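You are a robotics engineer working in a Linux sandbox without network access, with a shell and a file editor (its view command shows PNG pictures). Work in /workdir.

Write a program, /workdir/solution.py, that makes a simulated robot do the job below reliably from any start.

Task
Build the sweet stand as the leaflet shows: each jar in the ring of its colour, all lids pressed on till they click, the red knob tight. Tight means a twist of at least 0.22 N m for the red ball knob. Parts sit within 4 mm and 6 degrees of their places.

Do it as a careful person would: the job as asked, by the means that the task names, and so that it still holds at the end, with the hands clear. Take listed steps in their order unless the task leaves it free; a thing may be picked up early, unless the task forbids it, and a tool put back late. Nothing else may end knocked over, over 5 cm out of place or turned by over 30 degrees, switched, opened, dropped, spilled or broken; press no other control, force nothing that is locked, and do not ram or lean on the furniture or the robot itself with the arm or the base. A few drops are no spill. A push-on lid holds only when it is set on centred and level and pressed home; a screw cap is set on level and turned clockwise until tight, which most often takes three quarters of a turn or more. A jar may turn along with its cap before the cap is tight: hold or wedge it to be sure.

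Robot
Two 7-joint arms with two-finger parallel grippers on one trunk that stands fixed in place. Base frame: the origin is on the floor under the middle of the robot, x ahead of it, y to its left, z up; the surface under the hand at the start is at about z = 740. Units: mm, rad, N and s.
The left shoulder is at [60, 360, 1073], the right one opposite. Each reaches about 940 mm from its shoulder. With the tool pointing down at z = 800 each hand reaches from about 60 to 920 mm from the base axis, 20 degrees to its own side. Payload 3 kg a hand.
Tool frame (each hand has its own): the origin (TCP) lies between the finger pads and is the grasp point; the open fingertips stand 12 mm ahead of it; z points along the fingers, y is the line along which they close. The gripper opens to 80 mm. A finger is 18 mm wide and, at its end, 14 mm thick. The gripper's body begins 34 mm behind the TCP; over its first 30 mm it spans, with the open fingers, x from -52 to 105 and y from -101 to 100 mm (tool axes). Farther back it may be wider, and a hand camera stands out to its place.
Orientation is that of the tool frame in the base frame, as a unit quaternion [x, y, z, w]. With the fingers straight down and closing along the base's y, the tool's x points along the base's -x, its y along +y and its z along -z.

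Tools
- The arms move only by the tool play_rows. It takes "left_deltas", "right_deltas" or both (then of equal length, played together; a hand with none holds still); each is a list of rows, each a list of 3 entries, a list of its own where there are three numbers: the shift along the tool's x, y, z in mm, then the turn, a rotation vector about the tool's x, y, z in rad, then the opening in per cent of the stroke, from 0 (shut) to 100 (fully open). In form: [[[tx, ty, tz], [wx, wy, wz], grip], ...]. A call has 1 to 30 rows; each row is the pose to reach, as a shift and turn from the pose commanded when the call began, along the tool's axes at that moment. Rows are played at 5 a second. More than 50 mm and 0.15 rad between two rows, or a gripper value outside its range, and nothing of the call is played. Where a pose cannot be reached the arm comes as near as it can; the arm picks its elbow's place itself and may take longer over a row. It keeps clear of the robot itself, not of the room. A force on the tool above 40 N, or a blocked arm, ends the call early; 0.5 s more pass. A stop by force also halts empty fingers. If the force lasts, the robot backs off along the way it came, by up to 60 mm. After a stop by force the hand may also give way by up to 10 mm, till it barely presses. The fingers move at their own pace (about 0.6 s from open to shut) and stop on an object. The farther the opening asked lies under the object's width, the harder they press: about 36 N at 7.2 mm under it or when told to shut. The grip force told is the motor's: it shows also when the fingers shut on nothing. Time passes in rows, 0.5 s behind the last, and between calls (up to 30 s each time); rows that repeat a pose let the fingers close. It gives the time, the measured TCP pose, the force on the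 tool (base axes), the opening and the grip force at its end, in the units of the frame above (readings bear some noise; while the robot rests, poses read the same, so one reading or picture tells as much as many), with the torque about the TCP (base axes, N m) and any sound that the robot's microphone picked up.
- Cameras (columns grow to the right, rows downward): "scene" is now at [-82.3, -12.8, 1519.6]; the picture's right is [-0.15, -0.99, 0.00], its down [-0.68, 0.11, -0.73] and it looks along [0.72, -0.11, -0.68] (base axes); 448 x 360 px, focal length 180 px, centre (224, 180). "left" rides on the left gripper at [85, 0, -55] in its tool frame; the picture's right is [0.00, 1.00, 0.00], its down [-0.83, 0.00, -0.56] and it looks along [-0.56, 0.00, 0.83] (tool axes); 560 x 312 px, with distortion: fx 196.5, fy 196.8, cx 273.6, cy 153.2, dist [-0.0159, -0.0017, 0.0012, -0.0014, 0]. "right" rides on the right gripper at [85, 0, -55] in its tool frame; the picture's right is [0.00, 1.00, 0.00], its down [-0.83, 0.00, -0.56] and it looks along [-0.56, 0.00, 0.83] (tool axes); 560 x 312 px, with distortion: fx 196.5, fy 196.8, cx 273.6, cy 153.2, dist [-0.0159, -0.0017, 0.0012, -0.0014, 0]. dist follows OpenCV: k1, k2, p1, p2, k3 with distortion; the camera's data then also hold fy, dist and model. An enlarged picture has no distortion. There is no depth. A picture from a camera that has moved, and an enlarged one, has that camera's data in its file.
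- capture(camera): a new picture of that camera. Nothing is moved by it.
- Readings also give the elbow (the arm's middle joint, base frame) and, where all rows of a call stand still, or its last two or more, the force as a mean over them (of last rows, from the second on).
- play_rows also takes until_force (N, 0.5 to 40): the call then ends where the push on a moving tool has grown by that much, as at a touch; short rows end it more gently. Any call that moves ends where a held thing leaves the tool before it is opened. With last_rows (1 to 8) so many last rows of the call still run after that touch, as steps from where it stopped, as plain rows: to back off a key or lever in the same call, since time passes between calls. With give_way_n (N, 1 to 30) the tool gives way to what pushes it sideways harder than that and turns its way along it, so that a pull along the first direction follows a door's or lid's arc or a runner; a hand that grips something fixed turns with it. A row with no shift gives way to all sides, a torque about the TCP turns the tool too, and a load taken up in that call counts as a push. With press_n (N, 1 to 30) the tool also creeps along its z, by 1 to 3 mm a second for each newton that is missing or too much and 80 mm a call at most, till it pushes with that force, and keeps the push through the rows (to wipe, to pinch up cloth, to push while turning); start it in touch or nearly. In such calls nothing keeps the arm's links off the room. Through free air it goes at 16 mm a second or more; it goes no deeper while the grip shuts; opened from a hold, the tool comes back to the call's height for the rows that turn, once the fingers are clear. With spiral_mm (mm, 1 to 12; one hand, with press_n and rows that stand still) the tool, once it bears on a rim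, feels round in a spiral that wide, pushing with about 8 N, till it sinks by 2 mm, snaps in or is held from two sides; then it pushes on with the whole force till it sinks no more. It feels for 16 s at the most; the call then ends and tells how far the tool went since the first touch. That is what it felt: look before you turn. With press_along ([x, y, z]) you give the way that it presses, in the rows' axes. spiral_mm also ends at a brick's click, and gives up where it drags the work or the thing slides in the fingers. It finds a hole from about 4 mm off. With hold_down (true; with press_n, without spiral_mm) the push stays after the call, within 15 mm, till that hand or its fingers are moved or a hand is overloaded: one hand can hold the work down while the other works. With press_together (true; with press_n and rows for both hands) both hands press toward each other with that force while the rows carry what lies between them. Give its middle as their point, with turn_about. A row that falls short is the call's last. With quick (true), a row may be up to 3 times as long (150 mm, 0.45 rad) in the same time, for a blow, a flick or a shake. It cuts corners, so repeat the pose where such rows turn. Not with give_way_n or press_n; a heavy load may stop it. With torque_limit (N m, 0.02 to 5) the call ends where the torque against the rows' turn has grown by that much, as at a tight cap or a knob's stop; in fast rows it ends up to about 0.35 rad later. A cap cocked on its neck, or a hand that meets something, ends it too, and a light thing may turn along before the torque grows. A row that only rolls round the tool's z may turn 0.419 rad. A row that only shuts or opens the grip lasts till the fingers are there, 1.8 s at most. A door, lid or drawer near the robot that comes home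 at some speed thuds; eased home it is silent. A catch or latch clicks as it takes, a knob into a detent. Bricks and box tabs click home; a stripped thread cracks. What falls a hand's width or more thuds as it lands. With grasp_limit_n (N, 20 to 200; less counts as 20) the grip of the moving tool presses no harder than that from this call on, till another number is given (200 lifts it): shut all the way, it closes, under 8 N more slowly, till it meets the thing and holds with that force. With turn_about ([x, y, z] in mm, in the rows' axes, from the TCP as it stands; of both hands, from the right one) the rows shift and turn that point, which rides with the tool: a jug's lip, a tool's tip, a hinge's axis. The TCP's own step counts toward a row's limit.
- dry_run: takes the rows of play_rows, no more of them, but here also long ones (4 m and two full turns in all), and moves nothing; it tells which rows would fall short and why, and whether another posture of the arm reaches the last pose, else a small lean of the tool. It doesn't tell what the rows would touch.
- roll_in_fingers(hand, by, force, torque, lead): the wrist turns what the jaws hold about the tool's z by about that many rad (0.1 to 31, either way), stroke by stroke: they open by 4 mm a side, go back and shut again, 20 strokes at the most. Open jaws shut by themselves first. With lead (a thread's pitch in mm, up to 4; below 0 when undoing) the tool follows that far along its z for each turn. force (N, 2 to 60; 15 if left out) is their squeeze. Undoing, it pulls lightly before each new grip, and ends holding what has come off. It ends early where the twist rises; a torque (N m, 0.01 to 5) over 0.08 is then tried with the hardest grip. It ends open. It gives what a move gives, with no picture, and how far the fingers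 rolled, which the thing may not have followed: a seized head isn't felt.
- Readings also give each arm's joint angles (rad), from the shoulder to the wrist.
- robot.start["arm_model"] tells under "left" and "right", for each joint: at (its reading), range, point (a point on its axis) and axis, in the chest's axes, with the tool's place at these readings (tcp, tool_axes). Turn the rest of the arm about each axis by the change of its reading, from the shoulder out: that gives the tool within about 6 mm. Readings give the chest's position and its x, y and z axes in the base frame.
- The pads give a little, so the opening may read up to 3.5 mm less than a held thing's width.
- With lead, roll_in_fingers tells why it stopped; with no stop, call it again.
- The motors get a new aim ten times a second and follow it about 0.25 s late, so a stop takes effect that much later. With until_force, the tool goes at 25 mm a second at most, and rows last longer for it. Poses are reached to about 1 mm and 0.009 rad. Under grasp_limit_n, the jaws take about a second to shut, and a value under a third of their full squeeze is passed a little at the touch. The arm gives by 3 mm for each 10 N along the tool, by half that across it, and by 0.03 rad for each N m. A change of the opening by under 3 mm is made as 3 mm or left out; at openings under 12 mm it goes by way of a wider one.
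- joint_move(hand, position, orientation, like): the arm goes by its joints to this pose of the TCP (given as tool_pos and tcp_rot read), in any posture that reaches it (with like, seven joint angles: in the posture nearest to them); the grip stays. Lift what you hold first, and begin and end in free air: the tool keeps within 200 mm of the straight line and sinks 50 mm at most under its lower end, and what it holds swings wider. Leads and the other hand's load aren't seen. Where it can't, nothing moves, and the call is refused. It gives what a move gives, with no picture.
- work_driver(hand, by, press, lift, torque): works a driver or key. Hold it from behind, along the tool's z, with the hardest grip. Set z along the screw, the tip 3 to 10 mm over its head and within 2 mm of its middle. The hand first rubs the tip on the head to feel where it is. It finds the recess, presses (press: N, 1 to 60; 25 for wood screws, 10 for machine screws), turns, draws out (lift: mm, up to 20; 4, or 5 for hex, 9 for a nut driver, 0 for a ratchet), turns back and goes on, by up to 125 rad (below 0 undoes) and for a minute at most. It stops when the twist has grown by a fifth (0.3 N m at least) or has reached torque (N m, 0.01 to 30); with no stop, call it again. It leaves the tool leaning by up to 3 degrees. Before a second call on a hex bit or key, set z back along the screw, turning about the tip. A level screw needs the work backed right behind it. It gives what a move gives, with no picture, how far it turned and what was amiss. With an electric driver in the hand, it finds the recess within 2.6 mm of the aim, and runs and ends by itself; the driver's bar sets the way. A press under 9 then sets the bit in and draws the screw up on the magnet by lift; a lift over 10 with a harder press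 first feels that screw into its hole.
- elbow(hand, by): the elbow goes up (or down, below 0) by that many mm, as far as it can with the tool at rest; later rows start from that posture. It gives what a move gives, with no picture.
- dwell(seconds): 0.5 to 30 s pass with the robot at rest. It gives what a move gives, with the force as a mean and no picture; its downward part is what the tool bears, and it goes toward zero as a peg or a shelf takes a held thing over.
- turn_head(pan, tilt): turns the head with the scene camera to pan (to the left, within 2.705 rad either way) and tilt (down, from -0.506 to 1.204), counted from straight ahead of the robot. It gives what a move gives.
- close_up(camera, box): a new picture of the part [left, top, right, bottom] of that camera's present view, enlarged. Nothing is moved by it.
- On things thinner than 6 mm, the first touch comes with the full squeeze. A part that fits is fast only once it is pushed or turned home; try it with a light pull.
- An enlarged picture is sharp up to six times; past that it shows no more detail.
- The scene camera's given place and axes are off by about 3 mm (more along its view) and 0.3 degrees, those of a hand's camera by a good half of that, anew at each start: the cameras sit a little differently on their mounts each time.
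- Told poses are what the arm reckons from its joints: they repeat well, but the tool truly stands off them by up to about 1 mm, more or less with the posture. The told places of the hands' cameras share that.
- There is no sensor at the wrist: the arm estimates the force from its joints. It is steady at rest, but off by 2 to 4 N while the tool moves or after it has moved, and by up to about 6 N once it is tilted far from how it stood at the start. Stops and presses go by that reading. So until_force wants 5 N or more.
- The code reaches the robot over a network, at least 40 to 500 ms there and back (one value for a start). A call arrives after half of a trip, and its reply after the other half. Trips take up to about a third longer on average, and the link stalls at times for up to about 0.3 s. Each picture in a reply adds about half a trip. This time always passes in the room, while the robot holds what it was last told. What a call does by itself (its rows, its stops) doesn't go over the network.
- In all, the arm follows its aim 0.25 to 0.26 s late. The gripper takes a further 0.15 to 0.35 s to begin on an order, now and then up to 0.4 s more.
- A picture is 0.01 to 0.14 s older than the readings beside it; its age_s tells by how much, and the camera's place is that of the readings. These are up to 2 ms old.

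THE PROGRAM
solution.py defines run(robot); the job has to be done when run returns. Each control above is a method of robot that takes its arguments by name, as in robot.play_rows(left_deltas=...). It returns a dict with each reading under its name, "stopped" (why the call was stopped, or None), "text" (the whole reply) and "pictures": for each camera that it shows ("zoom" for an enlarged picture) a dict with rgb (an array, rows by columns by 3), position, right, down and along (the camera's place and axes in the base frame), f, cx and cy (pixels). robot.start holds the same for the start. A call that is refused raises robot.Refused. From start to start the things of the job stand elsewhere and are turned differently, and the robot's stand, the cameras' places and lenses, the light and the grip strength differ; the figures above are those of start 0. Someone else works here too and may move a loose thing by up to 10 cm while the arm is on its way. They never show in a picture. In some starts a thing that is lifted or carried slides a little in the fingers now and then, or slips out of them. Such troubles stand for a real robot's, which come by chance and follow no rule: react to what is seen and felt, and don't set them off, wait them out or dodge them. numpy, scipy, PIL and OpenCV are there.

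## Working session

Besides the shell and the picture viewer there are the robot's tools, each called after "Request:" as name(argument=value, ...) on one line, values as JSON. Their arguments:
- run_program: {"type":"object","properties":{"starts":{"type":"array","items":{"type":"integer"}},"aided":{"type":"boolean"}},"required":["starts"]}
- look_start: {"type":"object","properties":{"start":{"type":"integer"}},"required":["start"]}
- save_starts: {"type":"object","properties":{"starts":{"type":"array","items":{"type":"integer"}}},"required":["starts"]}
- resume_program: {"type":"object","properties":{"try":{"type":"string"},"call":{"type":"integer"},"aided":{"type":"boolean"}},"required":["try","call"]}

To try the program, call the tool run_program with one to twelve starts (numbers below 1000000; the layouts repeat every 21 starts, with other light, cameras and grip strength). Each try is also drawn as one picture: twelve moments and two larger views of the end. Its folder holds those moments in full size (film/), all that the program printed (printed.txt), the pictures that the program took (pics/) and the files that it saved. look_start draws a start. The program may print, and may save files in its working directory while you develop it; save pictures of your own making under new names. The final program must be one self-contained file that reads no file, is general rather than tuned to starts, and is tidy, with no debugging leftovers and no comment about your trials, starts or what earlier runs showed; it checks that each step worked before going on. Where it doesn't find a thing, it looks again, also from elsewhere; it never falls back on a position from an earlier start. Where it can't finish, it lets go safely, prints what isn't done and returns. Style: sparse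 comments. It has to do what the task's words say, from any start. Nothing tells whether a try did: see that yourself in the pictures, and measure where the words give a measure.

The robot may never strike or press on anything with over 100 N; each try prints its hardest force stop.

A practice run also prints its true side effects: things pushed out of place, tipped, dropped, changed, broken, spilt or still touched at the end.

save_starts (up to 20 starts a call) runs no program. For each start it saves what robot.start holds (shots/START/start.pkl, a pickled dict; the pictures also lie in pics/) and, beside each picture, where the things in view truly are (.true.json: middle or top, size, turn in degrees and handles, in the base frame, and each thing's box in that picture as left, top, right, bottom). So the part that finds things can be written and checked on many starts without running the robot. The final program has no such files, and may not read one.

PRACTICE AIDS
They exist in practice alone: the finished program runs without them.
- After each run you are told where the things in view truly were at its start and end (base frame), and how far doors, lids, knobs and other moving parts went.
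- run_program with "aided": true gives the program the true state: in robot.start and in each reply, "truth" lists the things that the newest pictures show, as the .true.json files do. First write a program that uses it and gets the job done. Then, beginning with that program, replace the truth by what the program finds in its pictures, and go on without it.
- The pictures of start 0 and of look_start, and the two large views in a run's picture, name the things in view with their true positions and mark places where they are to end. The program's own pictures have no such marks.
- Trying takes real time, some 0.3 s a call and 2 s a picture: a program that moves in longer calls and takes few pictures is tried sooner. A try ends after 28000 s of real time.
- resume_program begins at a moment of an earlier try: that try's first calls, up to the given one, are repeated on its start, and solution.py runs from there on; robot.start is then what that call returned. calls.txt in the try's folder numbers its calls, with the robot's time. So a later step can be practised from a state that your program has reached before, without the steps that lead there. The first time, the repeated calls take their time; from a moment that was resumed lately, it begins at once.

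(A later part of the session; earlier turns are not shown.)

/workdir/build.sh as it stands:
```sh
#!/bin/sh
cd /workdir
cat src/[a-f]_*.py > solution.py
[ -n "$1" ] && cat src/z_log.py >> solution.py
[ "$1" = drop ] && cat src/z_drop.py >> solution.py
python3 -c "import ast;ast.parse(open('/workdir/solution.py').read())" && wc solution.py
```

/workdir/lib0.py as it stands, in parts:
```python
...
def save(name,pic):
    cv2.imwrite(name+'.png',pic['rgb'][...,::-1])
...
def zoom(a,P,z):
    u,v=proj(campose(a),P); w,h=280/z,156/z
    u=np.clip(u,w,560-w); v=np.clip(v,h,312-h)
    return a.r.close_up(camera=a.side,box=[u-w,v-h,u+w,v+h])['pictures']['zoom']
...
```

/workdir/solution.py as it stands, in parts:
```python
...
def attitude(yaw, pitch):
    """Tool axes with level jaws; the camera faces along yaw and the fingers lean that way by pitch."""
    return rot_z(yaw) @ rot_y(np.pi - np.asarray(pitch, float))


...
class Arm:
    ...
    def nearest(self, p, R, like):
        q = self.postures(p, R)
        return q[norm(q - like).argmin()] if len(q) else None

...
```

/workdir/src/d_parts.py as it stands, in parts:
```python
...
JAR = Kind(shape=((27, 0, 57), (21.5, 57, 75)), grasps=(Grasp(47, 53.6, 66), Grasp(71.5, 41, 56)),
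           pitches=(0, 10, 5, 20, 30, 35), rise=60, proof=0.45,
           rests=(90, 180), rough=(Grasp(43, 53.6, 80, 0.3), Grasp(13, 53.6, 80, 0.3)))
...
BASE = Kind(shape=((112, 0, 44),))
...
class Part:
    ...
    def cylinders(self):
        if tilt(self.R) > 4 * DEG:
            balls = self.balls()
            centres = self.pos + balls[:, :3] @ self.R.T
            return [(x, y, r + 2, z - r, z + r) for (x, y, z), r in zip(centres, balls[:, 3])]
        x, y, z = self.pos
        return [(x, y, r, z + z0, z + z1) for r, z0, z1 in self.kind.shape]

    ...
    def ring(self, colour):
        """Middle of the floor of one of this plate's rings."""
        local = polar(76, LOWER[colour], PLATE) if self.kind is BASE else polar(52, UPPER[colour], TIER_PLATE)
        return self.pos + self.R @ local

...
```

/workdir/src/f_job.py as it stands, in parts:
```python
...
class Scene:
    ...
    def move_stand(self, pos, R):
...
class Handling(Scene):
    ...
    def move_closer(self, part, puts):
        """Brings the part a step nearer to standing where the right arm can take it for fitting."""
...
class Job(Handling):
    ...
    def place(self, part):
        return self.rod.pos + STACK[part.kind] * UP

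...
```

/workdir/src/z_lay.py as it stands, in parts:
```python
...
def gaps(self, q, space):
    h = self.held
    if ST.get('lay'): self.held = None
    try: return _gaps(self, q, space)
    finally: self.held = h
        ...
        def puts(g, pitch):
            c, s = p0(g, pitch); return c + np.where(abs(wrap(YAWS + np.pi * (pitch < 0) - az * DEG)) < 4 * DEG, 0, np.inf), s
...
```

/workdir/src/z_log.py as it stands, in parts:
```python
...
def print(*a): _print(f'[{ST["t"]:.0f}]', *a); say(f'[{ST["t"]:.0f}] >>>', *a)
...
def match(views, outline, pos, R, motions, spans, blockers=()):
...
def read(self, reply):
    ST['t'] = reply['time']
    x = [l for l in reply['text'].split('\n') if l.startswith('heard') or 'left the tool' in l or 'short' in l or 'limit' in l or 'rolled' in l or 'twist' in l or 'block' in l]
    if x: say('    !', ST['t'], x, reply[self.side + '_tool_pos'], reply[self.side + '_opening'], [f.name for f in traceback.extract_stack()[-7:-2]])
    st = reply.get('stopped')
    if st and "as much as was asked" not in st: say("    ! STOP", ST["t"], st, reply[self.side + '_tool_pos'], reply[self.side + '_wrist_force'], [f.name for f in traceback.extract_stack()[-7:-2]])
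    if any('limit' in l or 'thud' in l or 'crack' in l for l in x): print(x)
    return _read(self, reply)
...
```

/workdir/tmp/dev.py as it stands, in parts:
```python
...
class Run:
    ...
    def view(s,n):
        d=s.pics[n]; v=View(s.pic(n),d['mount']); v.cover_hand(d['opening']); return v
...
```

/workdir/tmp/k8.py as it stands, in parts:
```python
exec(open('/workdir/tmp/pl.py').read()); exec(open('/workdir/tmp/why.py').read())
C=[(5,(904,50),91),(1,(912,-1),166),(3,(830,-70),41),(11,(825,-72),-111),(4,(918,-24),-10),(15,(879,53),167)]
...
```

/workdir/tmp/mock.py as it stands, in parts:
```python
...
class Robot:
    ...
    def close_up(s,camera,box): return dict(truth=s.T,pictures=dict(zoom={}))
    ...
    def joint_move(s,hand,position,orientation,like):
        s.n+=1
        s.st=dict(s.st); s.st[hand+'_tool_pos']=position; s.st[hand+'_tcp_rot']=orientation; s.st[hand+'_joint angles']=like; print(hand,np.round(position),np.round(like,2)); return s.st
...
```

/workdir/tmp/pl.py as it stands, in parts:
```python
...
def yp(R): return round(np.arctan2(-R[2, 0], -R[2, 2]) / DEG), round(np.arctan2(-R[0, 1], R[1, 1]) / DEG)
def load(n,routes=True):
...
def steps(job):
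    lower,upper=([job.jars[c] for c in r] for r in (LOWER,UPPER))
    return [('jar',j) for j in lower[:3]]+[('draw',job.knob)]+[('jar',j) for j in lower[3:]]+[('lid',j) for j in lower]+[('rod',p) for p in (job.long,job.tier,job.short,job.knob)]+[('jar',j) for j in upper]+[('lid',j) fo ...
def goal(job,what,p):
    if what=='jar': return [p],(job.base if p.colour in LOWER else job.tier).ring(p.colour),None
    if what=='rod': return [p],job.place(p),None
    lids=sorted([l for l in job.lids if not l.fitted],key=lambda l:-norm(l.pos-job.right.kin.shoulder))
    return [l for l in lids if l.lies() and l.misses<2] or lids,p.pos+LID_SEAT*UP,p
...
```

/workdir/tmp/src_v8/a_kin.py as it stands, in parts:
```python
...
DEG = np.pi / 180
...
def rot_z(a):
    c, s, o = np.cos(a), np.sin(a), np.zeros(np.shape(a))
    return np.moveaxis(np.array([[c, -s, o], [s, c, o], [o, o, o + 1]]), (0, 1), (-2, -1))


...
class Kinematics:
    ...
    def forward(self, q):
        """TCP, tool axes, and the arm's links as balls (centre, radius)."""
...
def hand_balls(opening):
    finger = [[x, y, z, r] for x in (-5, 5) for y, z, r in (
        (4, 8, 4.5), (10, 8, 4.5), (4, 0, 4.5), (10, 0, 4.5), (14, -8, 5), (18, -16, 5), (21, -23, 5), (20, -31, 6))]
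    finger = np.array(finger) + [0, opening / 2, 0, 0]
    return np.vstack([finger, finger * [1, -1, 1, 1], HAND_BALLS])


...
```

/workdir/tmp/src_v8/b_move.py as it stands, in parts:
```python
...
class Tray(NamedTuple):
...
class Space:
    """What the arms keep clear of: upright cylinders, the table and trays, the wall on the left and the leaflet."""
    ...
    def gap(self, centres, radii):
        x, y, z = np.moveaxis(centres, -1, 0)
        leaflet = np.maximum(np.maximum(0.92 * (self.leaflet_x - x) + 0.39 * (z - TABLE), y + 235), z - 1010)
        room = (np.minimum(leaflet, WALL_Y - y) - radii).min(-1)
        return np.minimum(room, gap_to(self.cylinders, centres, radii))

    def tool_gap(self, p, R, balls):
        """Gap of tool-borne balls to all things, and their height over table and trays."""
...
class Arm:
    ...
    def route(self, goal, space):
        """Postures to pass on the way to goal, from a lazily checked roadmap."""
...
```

View /workdir/tmp/m1.png

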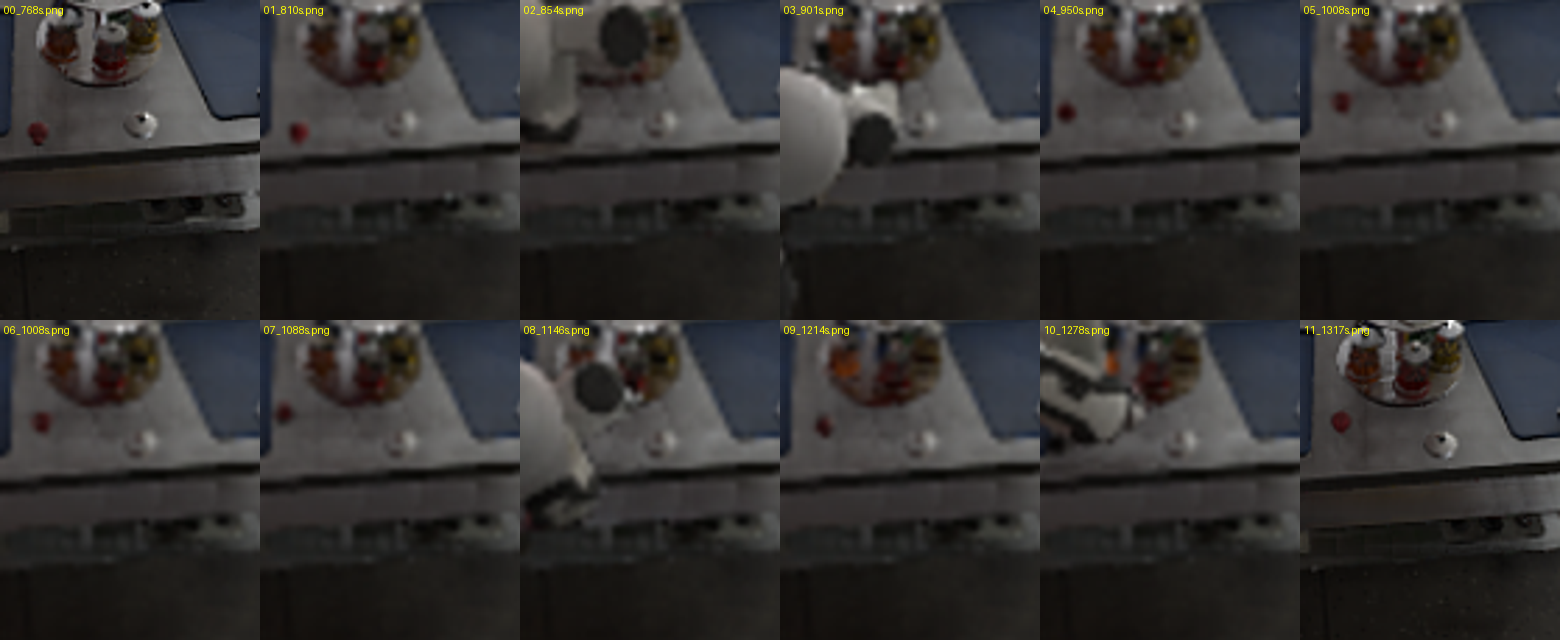

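View /workdir/tmp/m113.png

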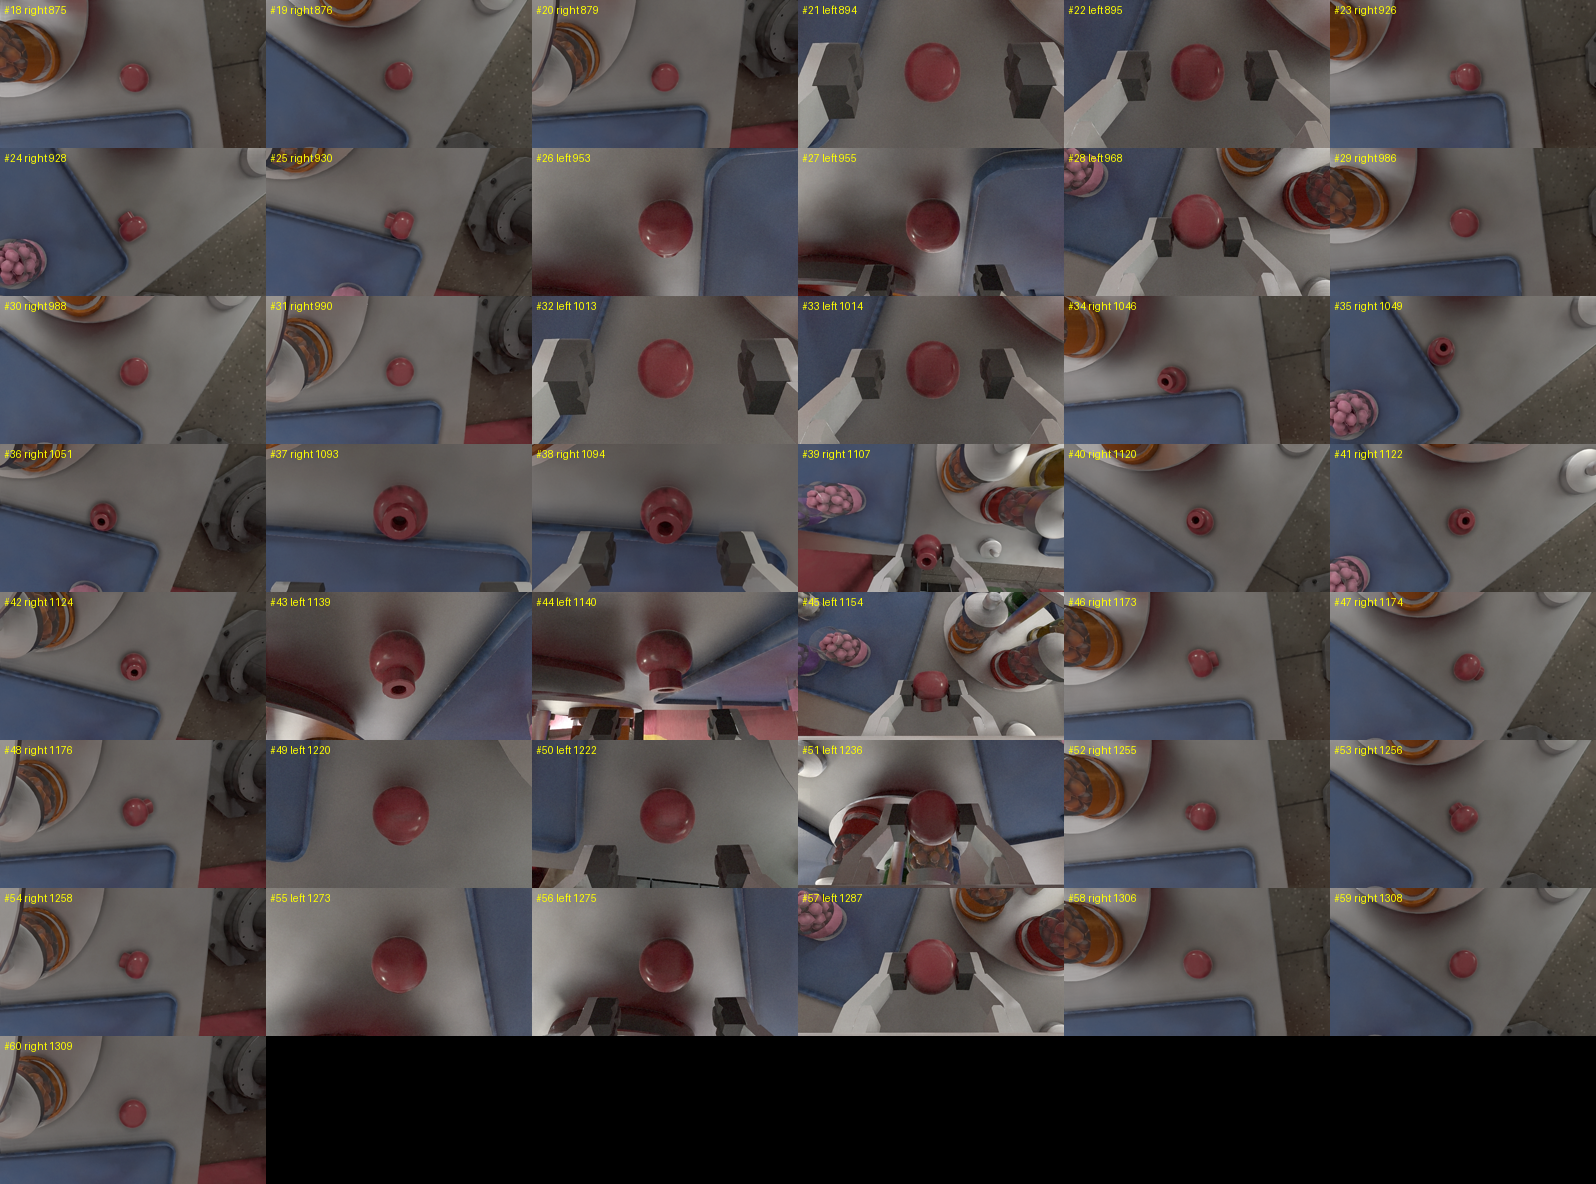

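```bash
cd /workdir && cat > tmp/b38.py <<'E'
exec(open('/workdir/tmp/off.py').read())
r=Run('038_start113'); b=Part('base',BASE); b.pos,b.R=np.array([789.,-195,740]),rot_z(4.5*DEG)
j=Part('orange jar',JAR,'orange'); j.pos=b.ring('orange')
for n in sorted(r.pics):
    d=r.pics[n]
    if 'seek' in d['by'] or d['held']:
        v=r.view(n); f=match([v],j.outline,j.pos,j.R,[X,Y],(6,6))
        if f.points>30: print(n,d['side'],round(d['t']),f.pos-j.pos,round(f.share,2),f.points)
from PIL import Image, ImageDraw
F=sorted(glob.glob('runs/038_start113/film/*.png'))
m=Image.new('RGB',(260*6,320*2))
for i,f in enumerate(F):
    im=Image.open(f).convert('RGB').crop((315,145,380,225)).resize((260,320),Image.BICUBIC); ImageDraw.Draw(im).text((4,4),f.split('/')[-1],fill='yellow'); m.paste(im,(i%6*260,i//6*320))
m.save('tmp/m1.png')
E
python3 tmp/b38.py; awk '$2>1080 && $2<1240' runs/038_start113/calls.txt | tr '\n' ';'
```

```text
17 left 855 [ 0.76 -0.35  0.  ] 0.94 77
18 right 875 [-0.5   0.37  0.  ] 0.73 91
19 right 876 [ 0.09 -0.2   0.  ] 0.68 31
20 right 879 [ 0.33 -0.01  0.  ] 0.67 105
23 right 926 [-0.47  0.42  0.  ] 0.79 45
25 right 930 [0.04 0.06 0.  ] 0.87 40
28 left 968 [ 0.69 -0.43  0.  ] 0.91 67
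29 right 986 [-0.53  0.61  0.  ] 0.79 89
31 right 990 [0.31 0.14 0.  ] 0.69 105
34 right 1046 [-0.15  0.75  0.  ] 0.71 57
36 right 1051 [0.04 0.26 0.  ] 0.93 43
39 right 1107 [-5.03  5.47  0.  ] 0.59 99
42 right 1124 [0.11 0.25 0.  ] 0.86 65
45 left 1154 [-1.34 -3.71  0.  ] 0.72 129
46 right 1173 [-2.74 -3.14  0.  ] 0.76 93
48 right 1176 [-1.45 -3.52  0.  ] 0.63 101
51 left 1236 [-0.26 -3.05  0.  ] 0.24 105
52 right 1255 [-2.72 -2.89  0.  ] 0.75 94
54 right 1258 [-1.48 -3.6   0.  ] 0.61 102
57 left 1287 [-1.7  -3.86  0.  ] 0.86 81
58 right 1306 [-2.88 -3.03  0.  ] 0.78 93
60 right 1309 [-1.7  -3.91  0.  ] 0.63 101
578 1087.7 s play_rows;579 1089.5 s joint_move;580 1091.2 s joint_move;581 1092.8 s joint_move;582 1093.0 s close_up;583 1094.3 s joint_move;584 1094.5 s close_up;585 1095.6 s joint_move;586 1098.1 s play_rows;587 1100.1 s play_rows;588 1102.7 s play_rows;589 1104.7 s joint_move;590 1106.8 s joint_move;591 1106.9 s close_up;592 1108.2 s joint_move;593 1113.2 s play_rows;594 1114.7 s play_rows;595 1117.3 s play_rows;596 1120.3 s joint_move;597 1120.4 s close_up;598 1122.0 s joint_move;599 1122.1 s close_up;600 1123.9 s joint_move;601 1124.1 s close_up;602 1127.5 s joint_move;603 1130.0 s joint_move;604 1134.7 s play_rows;605 1136.9 s joint_move;606 1138.9 s joint_move;607 1139.1 s close_up;608 1140.5 s joint_move;609 1140.7 s close_up;610 1141.6 s joint_move;611 1144.1 s play_rows;612 1146.1 s play_rows;613 1148.8 s play_rows;614 1154.1 s joint_move;615 1154.3 s close_up;616 1155.6 s joint_move;617 1160.2 s play_rows;618 1161.6 s play_rows;619 1164.1 s play_rows;620 1166.3 s joint_move;621 1168.3 s joint_move;622 1170.9 s joint_move;623 1172.7 s joint_move;624 1172.8 s close_up;625 1174.5 s joint_move;626 1174.7 s close_up;627 1176.4 s joint_move;628 1176.6 s close_up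;629 1180.4 s joint_move;630 1181.8 s joint_move;631 1183.2 s joint_move;632 1214.5 s play_rows;633 1217.0 s joint_move;634 1219.2 s joint_move;635 1220.3 s joint_move;636 1220.5 s close_up;637 1221.8 s joint_move;638 1221.9 s close_up;639 1223.0 s joint_move;640 1225.5 s play_rows;641 1227.1 s play_rows;642 1229.6 s play_rows;643 1231.3 s joint_move;644 1233.8 s joint_move;645 1236.1 s joint_move;646 1236.3 s close_up;647 1237.6 s joint_move;
```

View /workdir/tmp/m1.png

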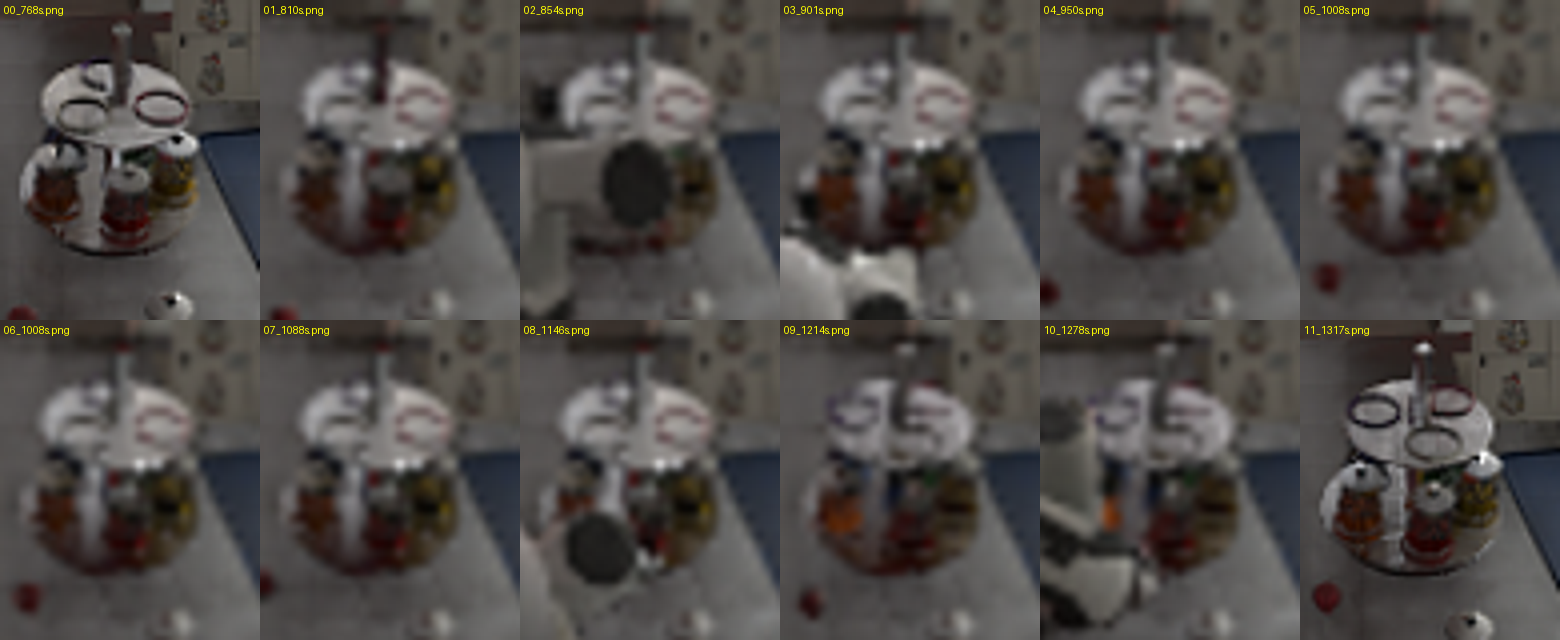

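```bash
cd /workdir && cat > tmp/r38.py <<'E'
exec(open('/workdir/tmp/pl.py').read())
r=Run('038_start113')
def state():
    job=load(113%21); job.trays=[Tray(np.array([776., 112.]), -4.5 * DEG), Tray(np.array([770., -502.]), 4.5 * DEG)]
    job.move_stand(np.array([789., -195., 740.]), rot_z(4.5 * DEG))
    for what,p in [s for s in steps(job) if s[0]!='draw'][:13]:
        c,seat,sup=goal(job,what,p); q=c[0]; q.pos,q.R,q.on_stand,q.fitted=seat,job.base.R,True,True
    job.jars['pink'].pos=np.array([700.,80,744]); return job
job=state(); k=job.knob
m=[d for d in r.log if d['k']=='match' and d['ns']==[43]][0]; k.pos,k.R=m['pos'],m['R']; k.misses=1; k.turned_round=1
arm=job.left; route=arm.route
def rt(goal,space):
    path=route(goal,space); print('route',arm.held and arm.held.name); print(np.array(path))
    for a,b in zip(path,path[1:]):
        Q=np.linspace(a,b,21); print(' gaps',arm.gaps(Q,space).round())
        if arm.held:
            p,R,c,rad=arm.kin.forward(Q); T=Space(job.tier.cylinders(),[])
            print(' hand-tier',T.tool_gap(p,R,hand_balls(32))[0].round()); print(' links-tier',T.gap(c,rad).round()); print(p[::4].round())
            print([yp(x) for x in R[::2]])
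    return path
arm.route=rt
print(arm.kin.limits.T)
job.move_closer(k,job.puts(job.right,k,job.place(k),k.kind.rise)); print(job.trace)
for n in (43,44,45): print(n,r.pics[n]['p'],yp(r.pics[n]['R']))
E
OMP_NUM_THREADS=1 python3 tmp/r38.py; sed -n 1,5p runs/038_start113/calls.txt; cat tmp/rt.py | head -40
```

```text
[[-2.86 -1.73 -2.86  0.1  -2.86 -0.58 -3.65]
 [ 2.86  1.73  2.86  3.04  2.86  3.12  2.08]]
route None
[[ 0.29 -0.55 -0.12  2.58 -0.07  1.11  0.22]
 [ 1.23  0.88 -0.64  1.71 -0.19  0.32  1.22]]
 gaps [ 15.  17.  20.  26.  34.  43.  55.  69.  83.  91. 100. 109. 119. 116. 104.  92.  78.  58.  43.  36.  40.]
route knob
[[ 1.23  0.88 -0.64  1.71 -0.19  0.32  1.22]
 [ 1.35  0.96 -0.8   1.71 -0.83  0.26 -1.22]]
 gaps [40. 45. 51. 61. 63. 64. 64. 64. 66. 63. 58. 48. 39. 32. 27. 27. 28. 29. 34. 41. 47.]
 hand-tier [40. 54. 64. 63. 63. 64. 64. 64. 66. 68. 58. 48. 39. 32. 27. 27. 28. 29. 34. 41. 52.]
 links-tier [188. 188. 189. 189. 189. 189. 190. 190. 190. 191. 191. 192. 192. 193. 193. 194. 194. 195. 196. 196. 197.]
[[654. -80. 851.]
 [655. -80. 851.]
 [656. -81. 851.]
 [656. -81. 850.]
 [656. -81. 850.]
 [655. -81. 850.]]
[(36, 10), (37, -4), (34, -19), (27, -35), (15, -56), (-1, -80), (-19, -105), (-34, -127), (-44, -145), (-51, -158), (-53, -170)]
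['l knob h16 (36, 10)>(-53, -170) c0.5 @[660, -80] t67 az10']
43 [654.6 -80.9 851. ] (36, 10)
44 [656.4 -81.4 796.2] (36, 10)
45 [655.1 -80.9 850.2] (-53, -170)
1 1.0 s play_rows
2 1.2 s close_up
3 2.5 s play_rows
4 2.7 s close_up
5 4.8 s joint_move
exec(open('/workdir/tmp/off.py').read())
job=Job(Stub(0)); seen=set(); tot=0
for f in ('8','20'):
    for c in pickle.load(open(f'/workdir/tmp/routes{f}.pkl','rb')):
        key=c['goal'].tobytes()
        if c['dt']<3.4 or key in seen: continue
        seen.add(key)
        arm=job.right if c['side']=='right' else job.left
        arm.q=c['q']; arm.p,arm.R=arm.kin.forward(arm.q)[:2]; arm.opening,arm.load,arm.axes,arm.held=c['opening'],c['load'],c['axes'],c['held']
        sp=Space(c['cyl'],[Tray(*t) for t in c['trays']]); out=[]
        for s in range(4):
            arm.rng=np.random.default_rng(s); t0=time.time()
            try:
                p=arm.route(c['goal'],sp); Q=np.vstack([np.linspace(a,b,10) for a,b in zip(p,p[1:])]); P=arm.kin.forward(Q)[0]
                out.append(f'{len(p)-1}/{time.time()-t0:.1f}s/{norm(np.diff(P,axis=0)).sum():.0f}/z{P[:,2].max():.0f}')
            except Trouble: out.append(f'FAIL/{time.time()-t0:.1f}s')
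            tot+=time.time()-t0
        print(c['held'],out,flush=True)
print(tot)
```

```bash
cd /workdir && cat > tmp/z_roll.py <<'E'

def run(robot):
    arm = Arm(robot, 'left'); arm.grip = 0.0
    a = arm.q.copy(); print('q', a.round(2).tolist(), arm.p)
    b = arm.nearest(np.array([655.1, -80.9, 850.2]), attitude(-170 * DEG, -53 * DEG), np.array([1.35, 0.96, -0.8, 1.71, -0.83, 0.26, -1.22])); print('goal', b.round(2).tolist())
    def shot(): robot.close_up(camera='scene', box=[190, 120, 290, 200])
    def go(q):
        p, R = arm.kin.forward(q)[:2]
        r = robot.joint_move(hand='left', position=p.tolist(), like=q.tolist(), orientation=Rotation.from_matrix(R).as_quat().tolist()); arm.read(r)
        print(round(r['time'], 1), arm.q.round(2).tolist(), arm.force, r['stopped'], [l for l in r['text'].split('\n') if not l.startswith(('left_', 'right_', 'time', 'chest', 'head'))])
    shot()
    for k, q in enumerate(np.linspace(a, b, 11)[1:]):
        go(q)
        if k % 2: shot()
    for q in np.linspace(b, a, 4)[1:]: go(q)
    shot(); go(b); shot()
E
cat src/[a-b]_*.py tmp/z_roll.py > solution.py && python3 -m py_compile solution.py
```

```text
(no output)
```

Request:
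resume_program(try="038_start113", call=613)

```text
start 113: the program ran to its end; ended at 1174 s after 22 calls; force stops 0; side effects: ss knob is still touched; picture: runs/039_start113/film.png
truly, at the start (base frame, mm): sweet stand base middle [789.0, -195.0, 874.0], turned -86.0 degrees; red sweet jar middle [797.0, 145.0, 781.0], turned 178.0 degrees; yellow sweet jar middle [662.0, 86.0, 781.0], turned 21.0 degrees; green sweet jar middle [764.0, 1.0, 781.0], turned 8.0 degrees; blue sweet jar middle [675.0, 238.0, 781.0], turned 7.0 degrees; orange sweet jar middle [655.0, 11.0, 781.0], turned 83.0 degrees; pink sweet jar middle [771.0, 76.0, 781.0], turned -180.0 degrees; purple sweet jar middle [668.0, 162.0, 781.0], turned -118.0 degrees; white sweet jar middle [785.0, 228.0, 781.0], turned 170.0 degrees; long spacer sleeve middle [894.0, 218.0, 806.0], turned -5.0 degrees; short spacer sleeve middle [886.0, 129.0, 774.0], turned 168.0 degrees; upper tier middle [838.0, -555.0, 764.0], turned -86.0 degrees; jar lid middle [607.0, -236.0, 754.0], turned -24.0 degrees; jar lid middle [725.0, -391.0, 758.0], turned 4.0 degrees; jar lid middle [805.0, -386.0, 758.0], turned 4.0 degrees; jar lid middle [873.0, -420.0, 758.0], turned 1.0 degrees
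truly, at the end (base frame, mm): sweet stand base middle [790.0, -198.0, 874.0], turned -84.0 degrees; red sweet jar middle [714.0, -206.0, 813.0], turned 151.0 degrees; yellow sweet jar middle [773.0, -272.0, 813.0], turned 8.0 degrees; green sweet jar middle [854.0, -237.0, 813.0], turned -17.0 degrees; blue sweet jar middle [846.0, -148.0, 813.0], turned -105.0 degrees; orange sweet jar middle [760.0, -128.0, 813.0], turned -18.0 degrees; pink sweet jar middle [699.0, 79.0, 781.0], turned 121.0 degrees; purple sweet jar middle [668.0, 161.0, 781.0], turned -117.0 degrees; white sweet jar middle [785.0, 227.0, 781.0], turned 170.0 degrees; long spacer sleeve middle [789.0, -199.0, 838.0], turned -52.0 degrees; short spacer sleeve middle [790.0, -198.0, 971.0], turned -122.0 degrees; upper tier middle [790.0, -198.0, 921.0], turned -19.0 degrees; jar lid middle [607.0, -236.0, 754.0], turned -24.0 degrees; jar lid middle [846.0, -148.0, 856.0], turned -73.0 degrees; jar lid middle [773.0, -272.0, 856.0], turned -9.0 degrees; jar lid middle [854.0, -237.0, 856.0], turned 66.0 degrees
q [1.24, 0.88, -0.64, 1.71, -0.19, 0.33, 1.22] [655.2 -80.8 850.7]
goal [1.33, 0.95, -0.78, 1.71, -0.85, 0.27, -1.22]
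1150.4 [1.25, 0.89, -0.66, 1.71, -0.26, 0.32, 0.99] [1.8 0.  1. ] None []
1151.5 [1.25, 0.89, -0.67, 1.7, -0.32, 0.32, 0.74] [1.9 3.5 1.8] None []
1153.0 [1.25, 0.9, -0.67, 1.7, -0.4, 0.32, 0.49] [3.7 0.4 1.5] None []
1154.2 [1.27, 0.91, -0.69, 1.71, -0.47, 0.31, 0.26] [3.3 0.8 2.3] None []
1155.7 [1.27, 0.91, -0.7, 1.7, -0.54, 0.31, 0.01] [2.1 1.2 0.4] None []
1156.9 [1.28, 0.92, -0.71, 1.7, -0.61, 0.3, -0.24] [ 1.5 -0.4  0.8] None []
1158.4 [1.29, 0.92, -0.72, 1.7, -0.69, 0.3, -0.46] [ 3.9 -0.4  1.2] None []
1159.6 [1.3, 0.93, -0.74, 1.7, -0.74, 0.29, -0.71] [3.  0.  0.8] None []
1161.0 [1.31, 0.93, -0.74, 1.7, -0.82, 0.29, -0.95] [3.8 0.  0. ] None []
1162.3 [1.32, 0.94, -0.76, 1.71, -0.88, 0.28, -1.19] [4.3 0.2 0.8] None []
1164.5 [1.29, 0.92, -0.73, 1.7, -0.65, 0.3, -0.4] [ 2.6 -0.1  0.8] None []
1166.5 [1.27, 0.9, -0.69, 1.71, -0.41, 0.31, 0.4] [ 2.6  1.4 -0.6] None []
1168.5 [1.23, 0.88, -0.64, 1.7, -0.18, 0.33, 1.21] [ 2.3  1.6 -0.6] None []
1174.0 [1.31, 0.94, -0.75, 1.7, -0.89, 0.3, -1.2] [3.3 0.8 1.2] None []
```

```bash
cd /workdir && ./build.sh && python3 - <<'E'
import glob
from PIL import Image, ImageDraw
F=sorted(glob.glob('runs/039_start113/pics/*zoom.png'),key=lambda f:int(f.split('/')[-1].split('_')[0]))[-8:]
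m=Image.new('RGB',(400*4,320*2))
for i,f in enumerate(F):
    im=Image.open(f).convert('RGB').point(lambda v:int(255*(v/255)**0.7)).resize((400,320)); ImageDraw.Draw(im).text((4,4),f.split('/')[-1],fill='yellow'); m.paste(im,(i%4*400,i//4*320))
m.save('tmp/m1.png')
E
```

```text
 1731 11005 85781 solution.py
```

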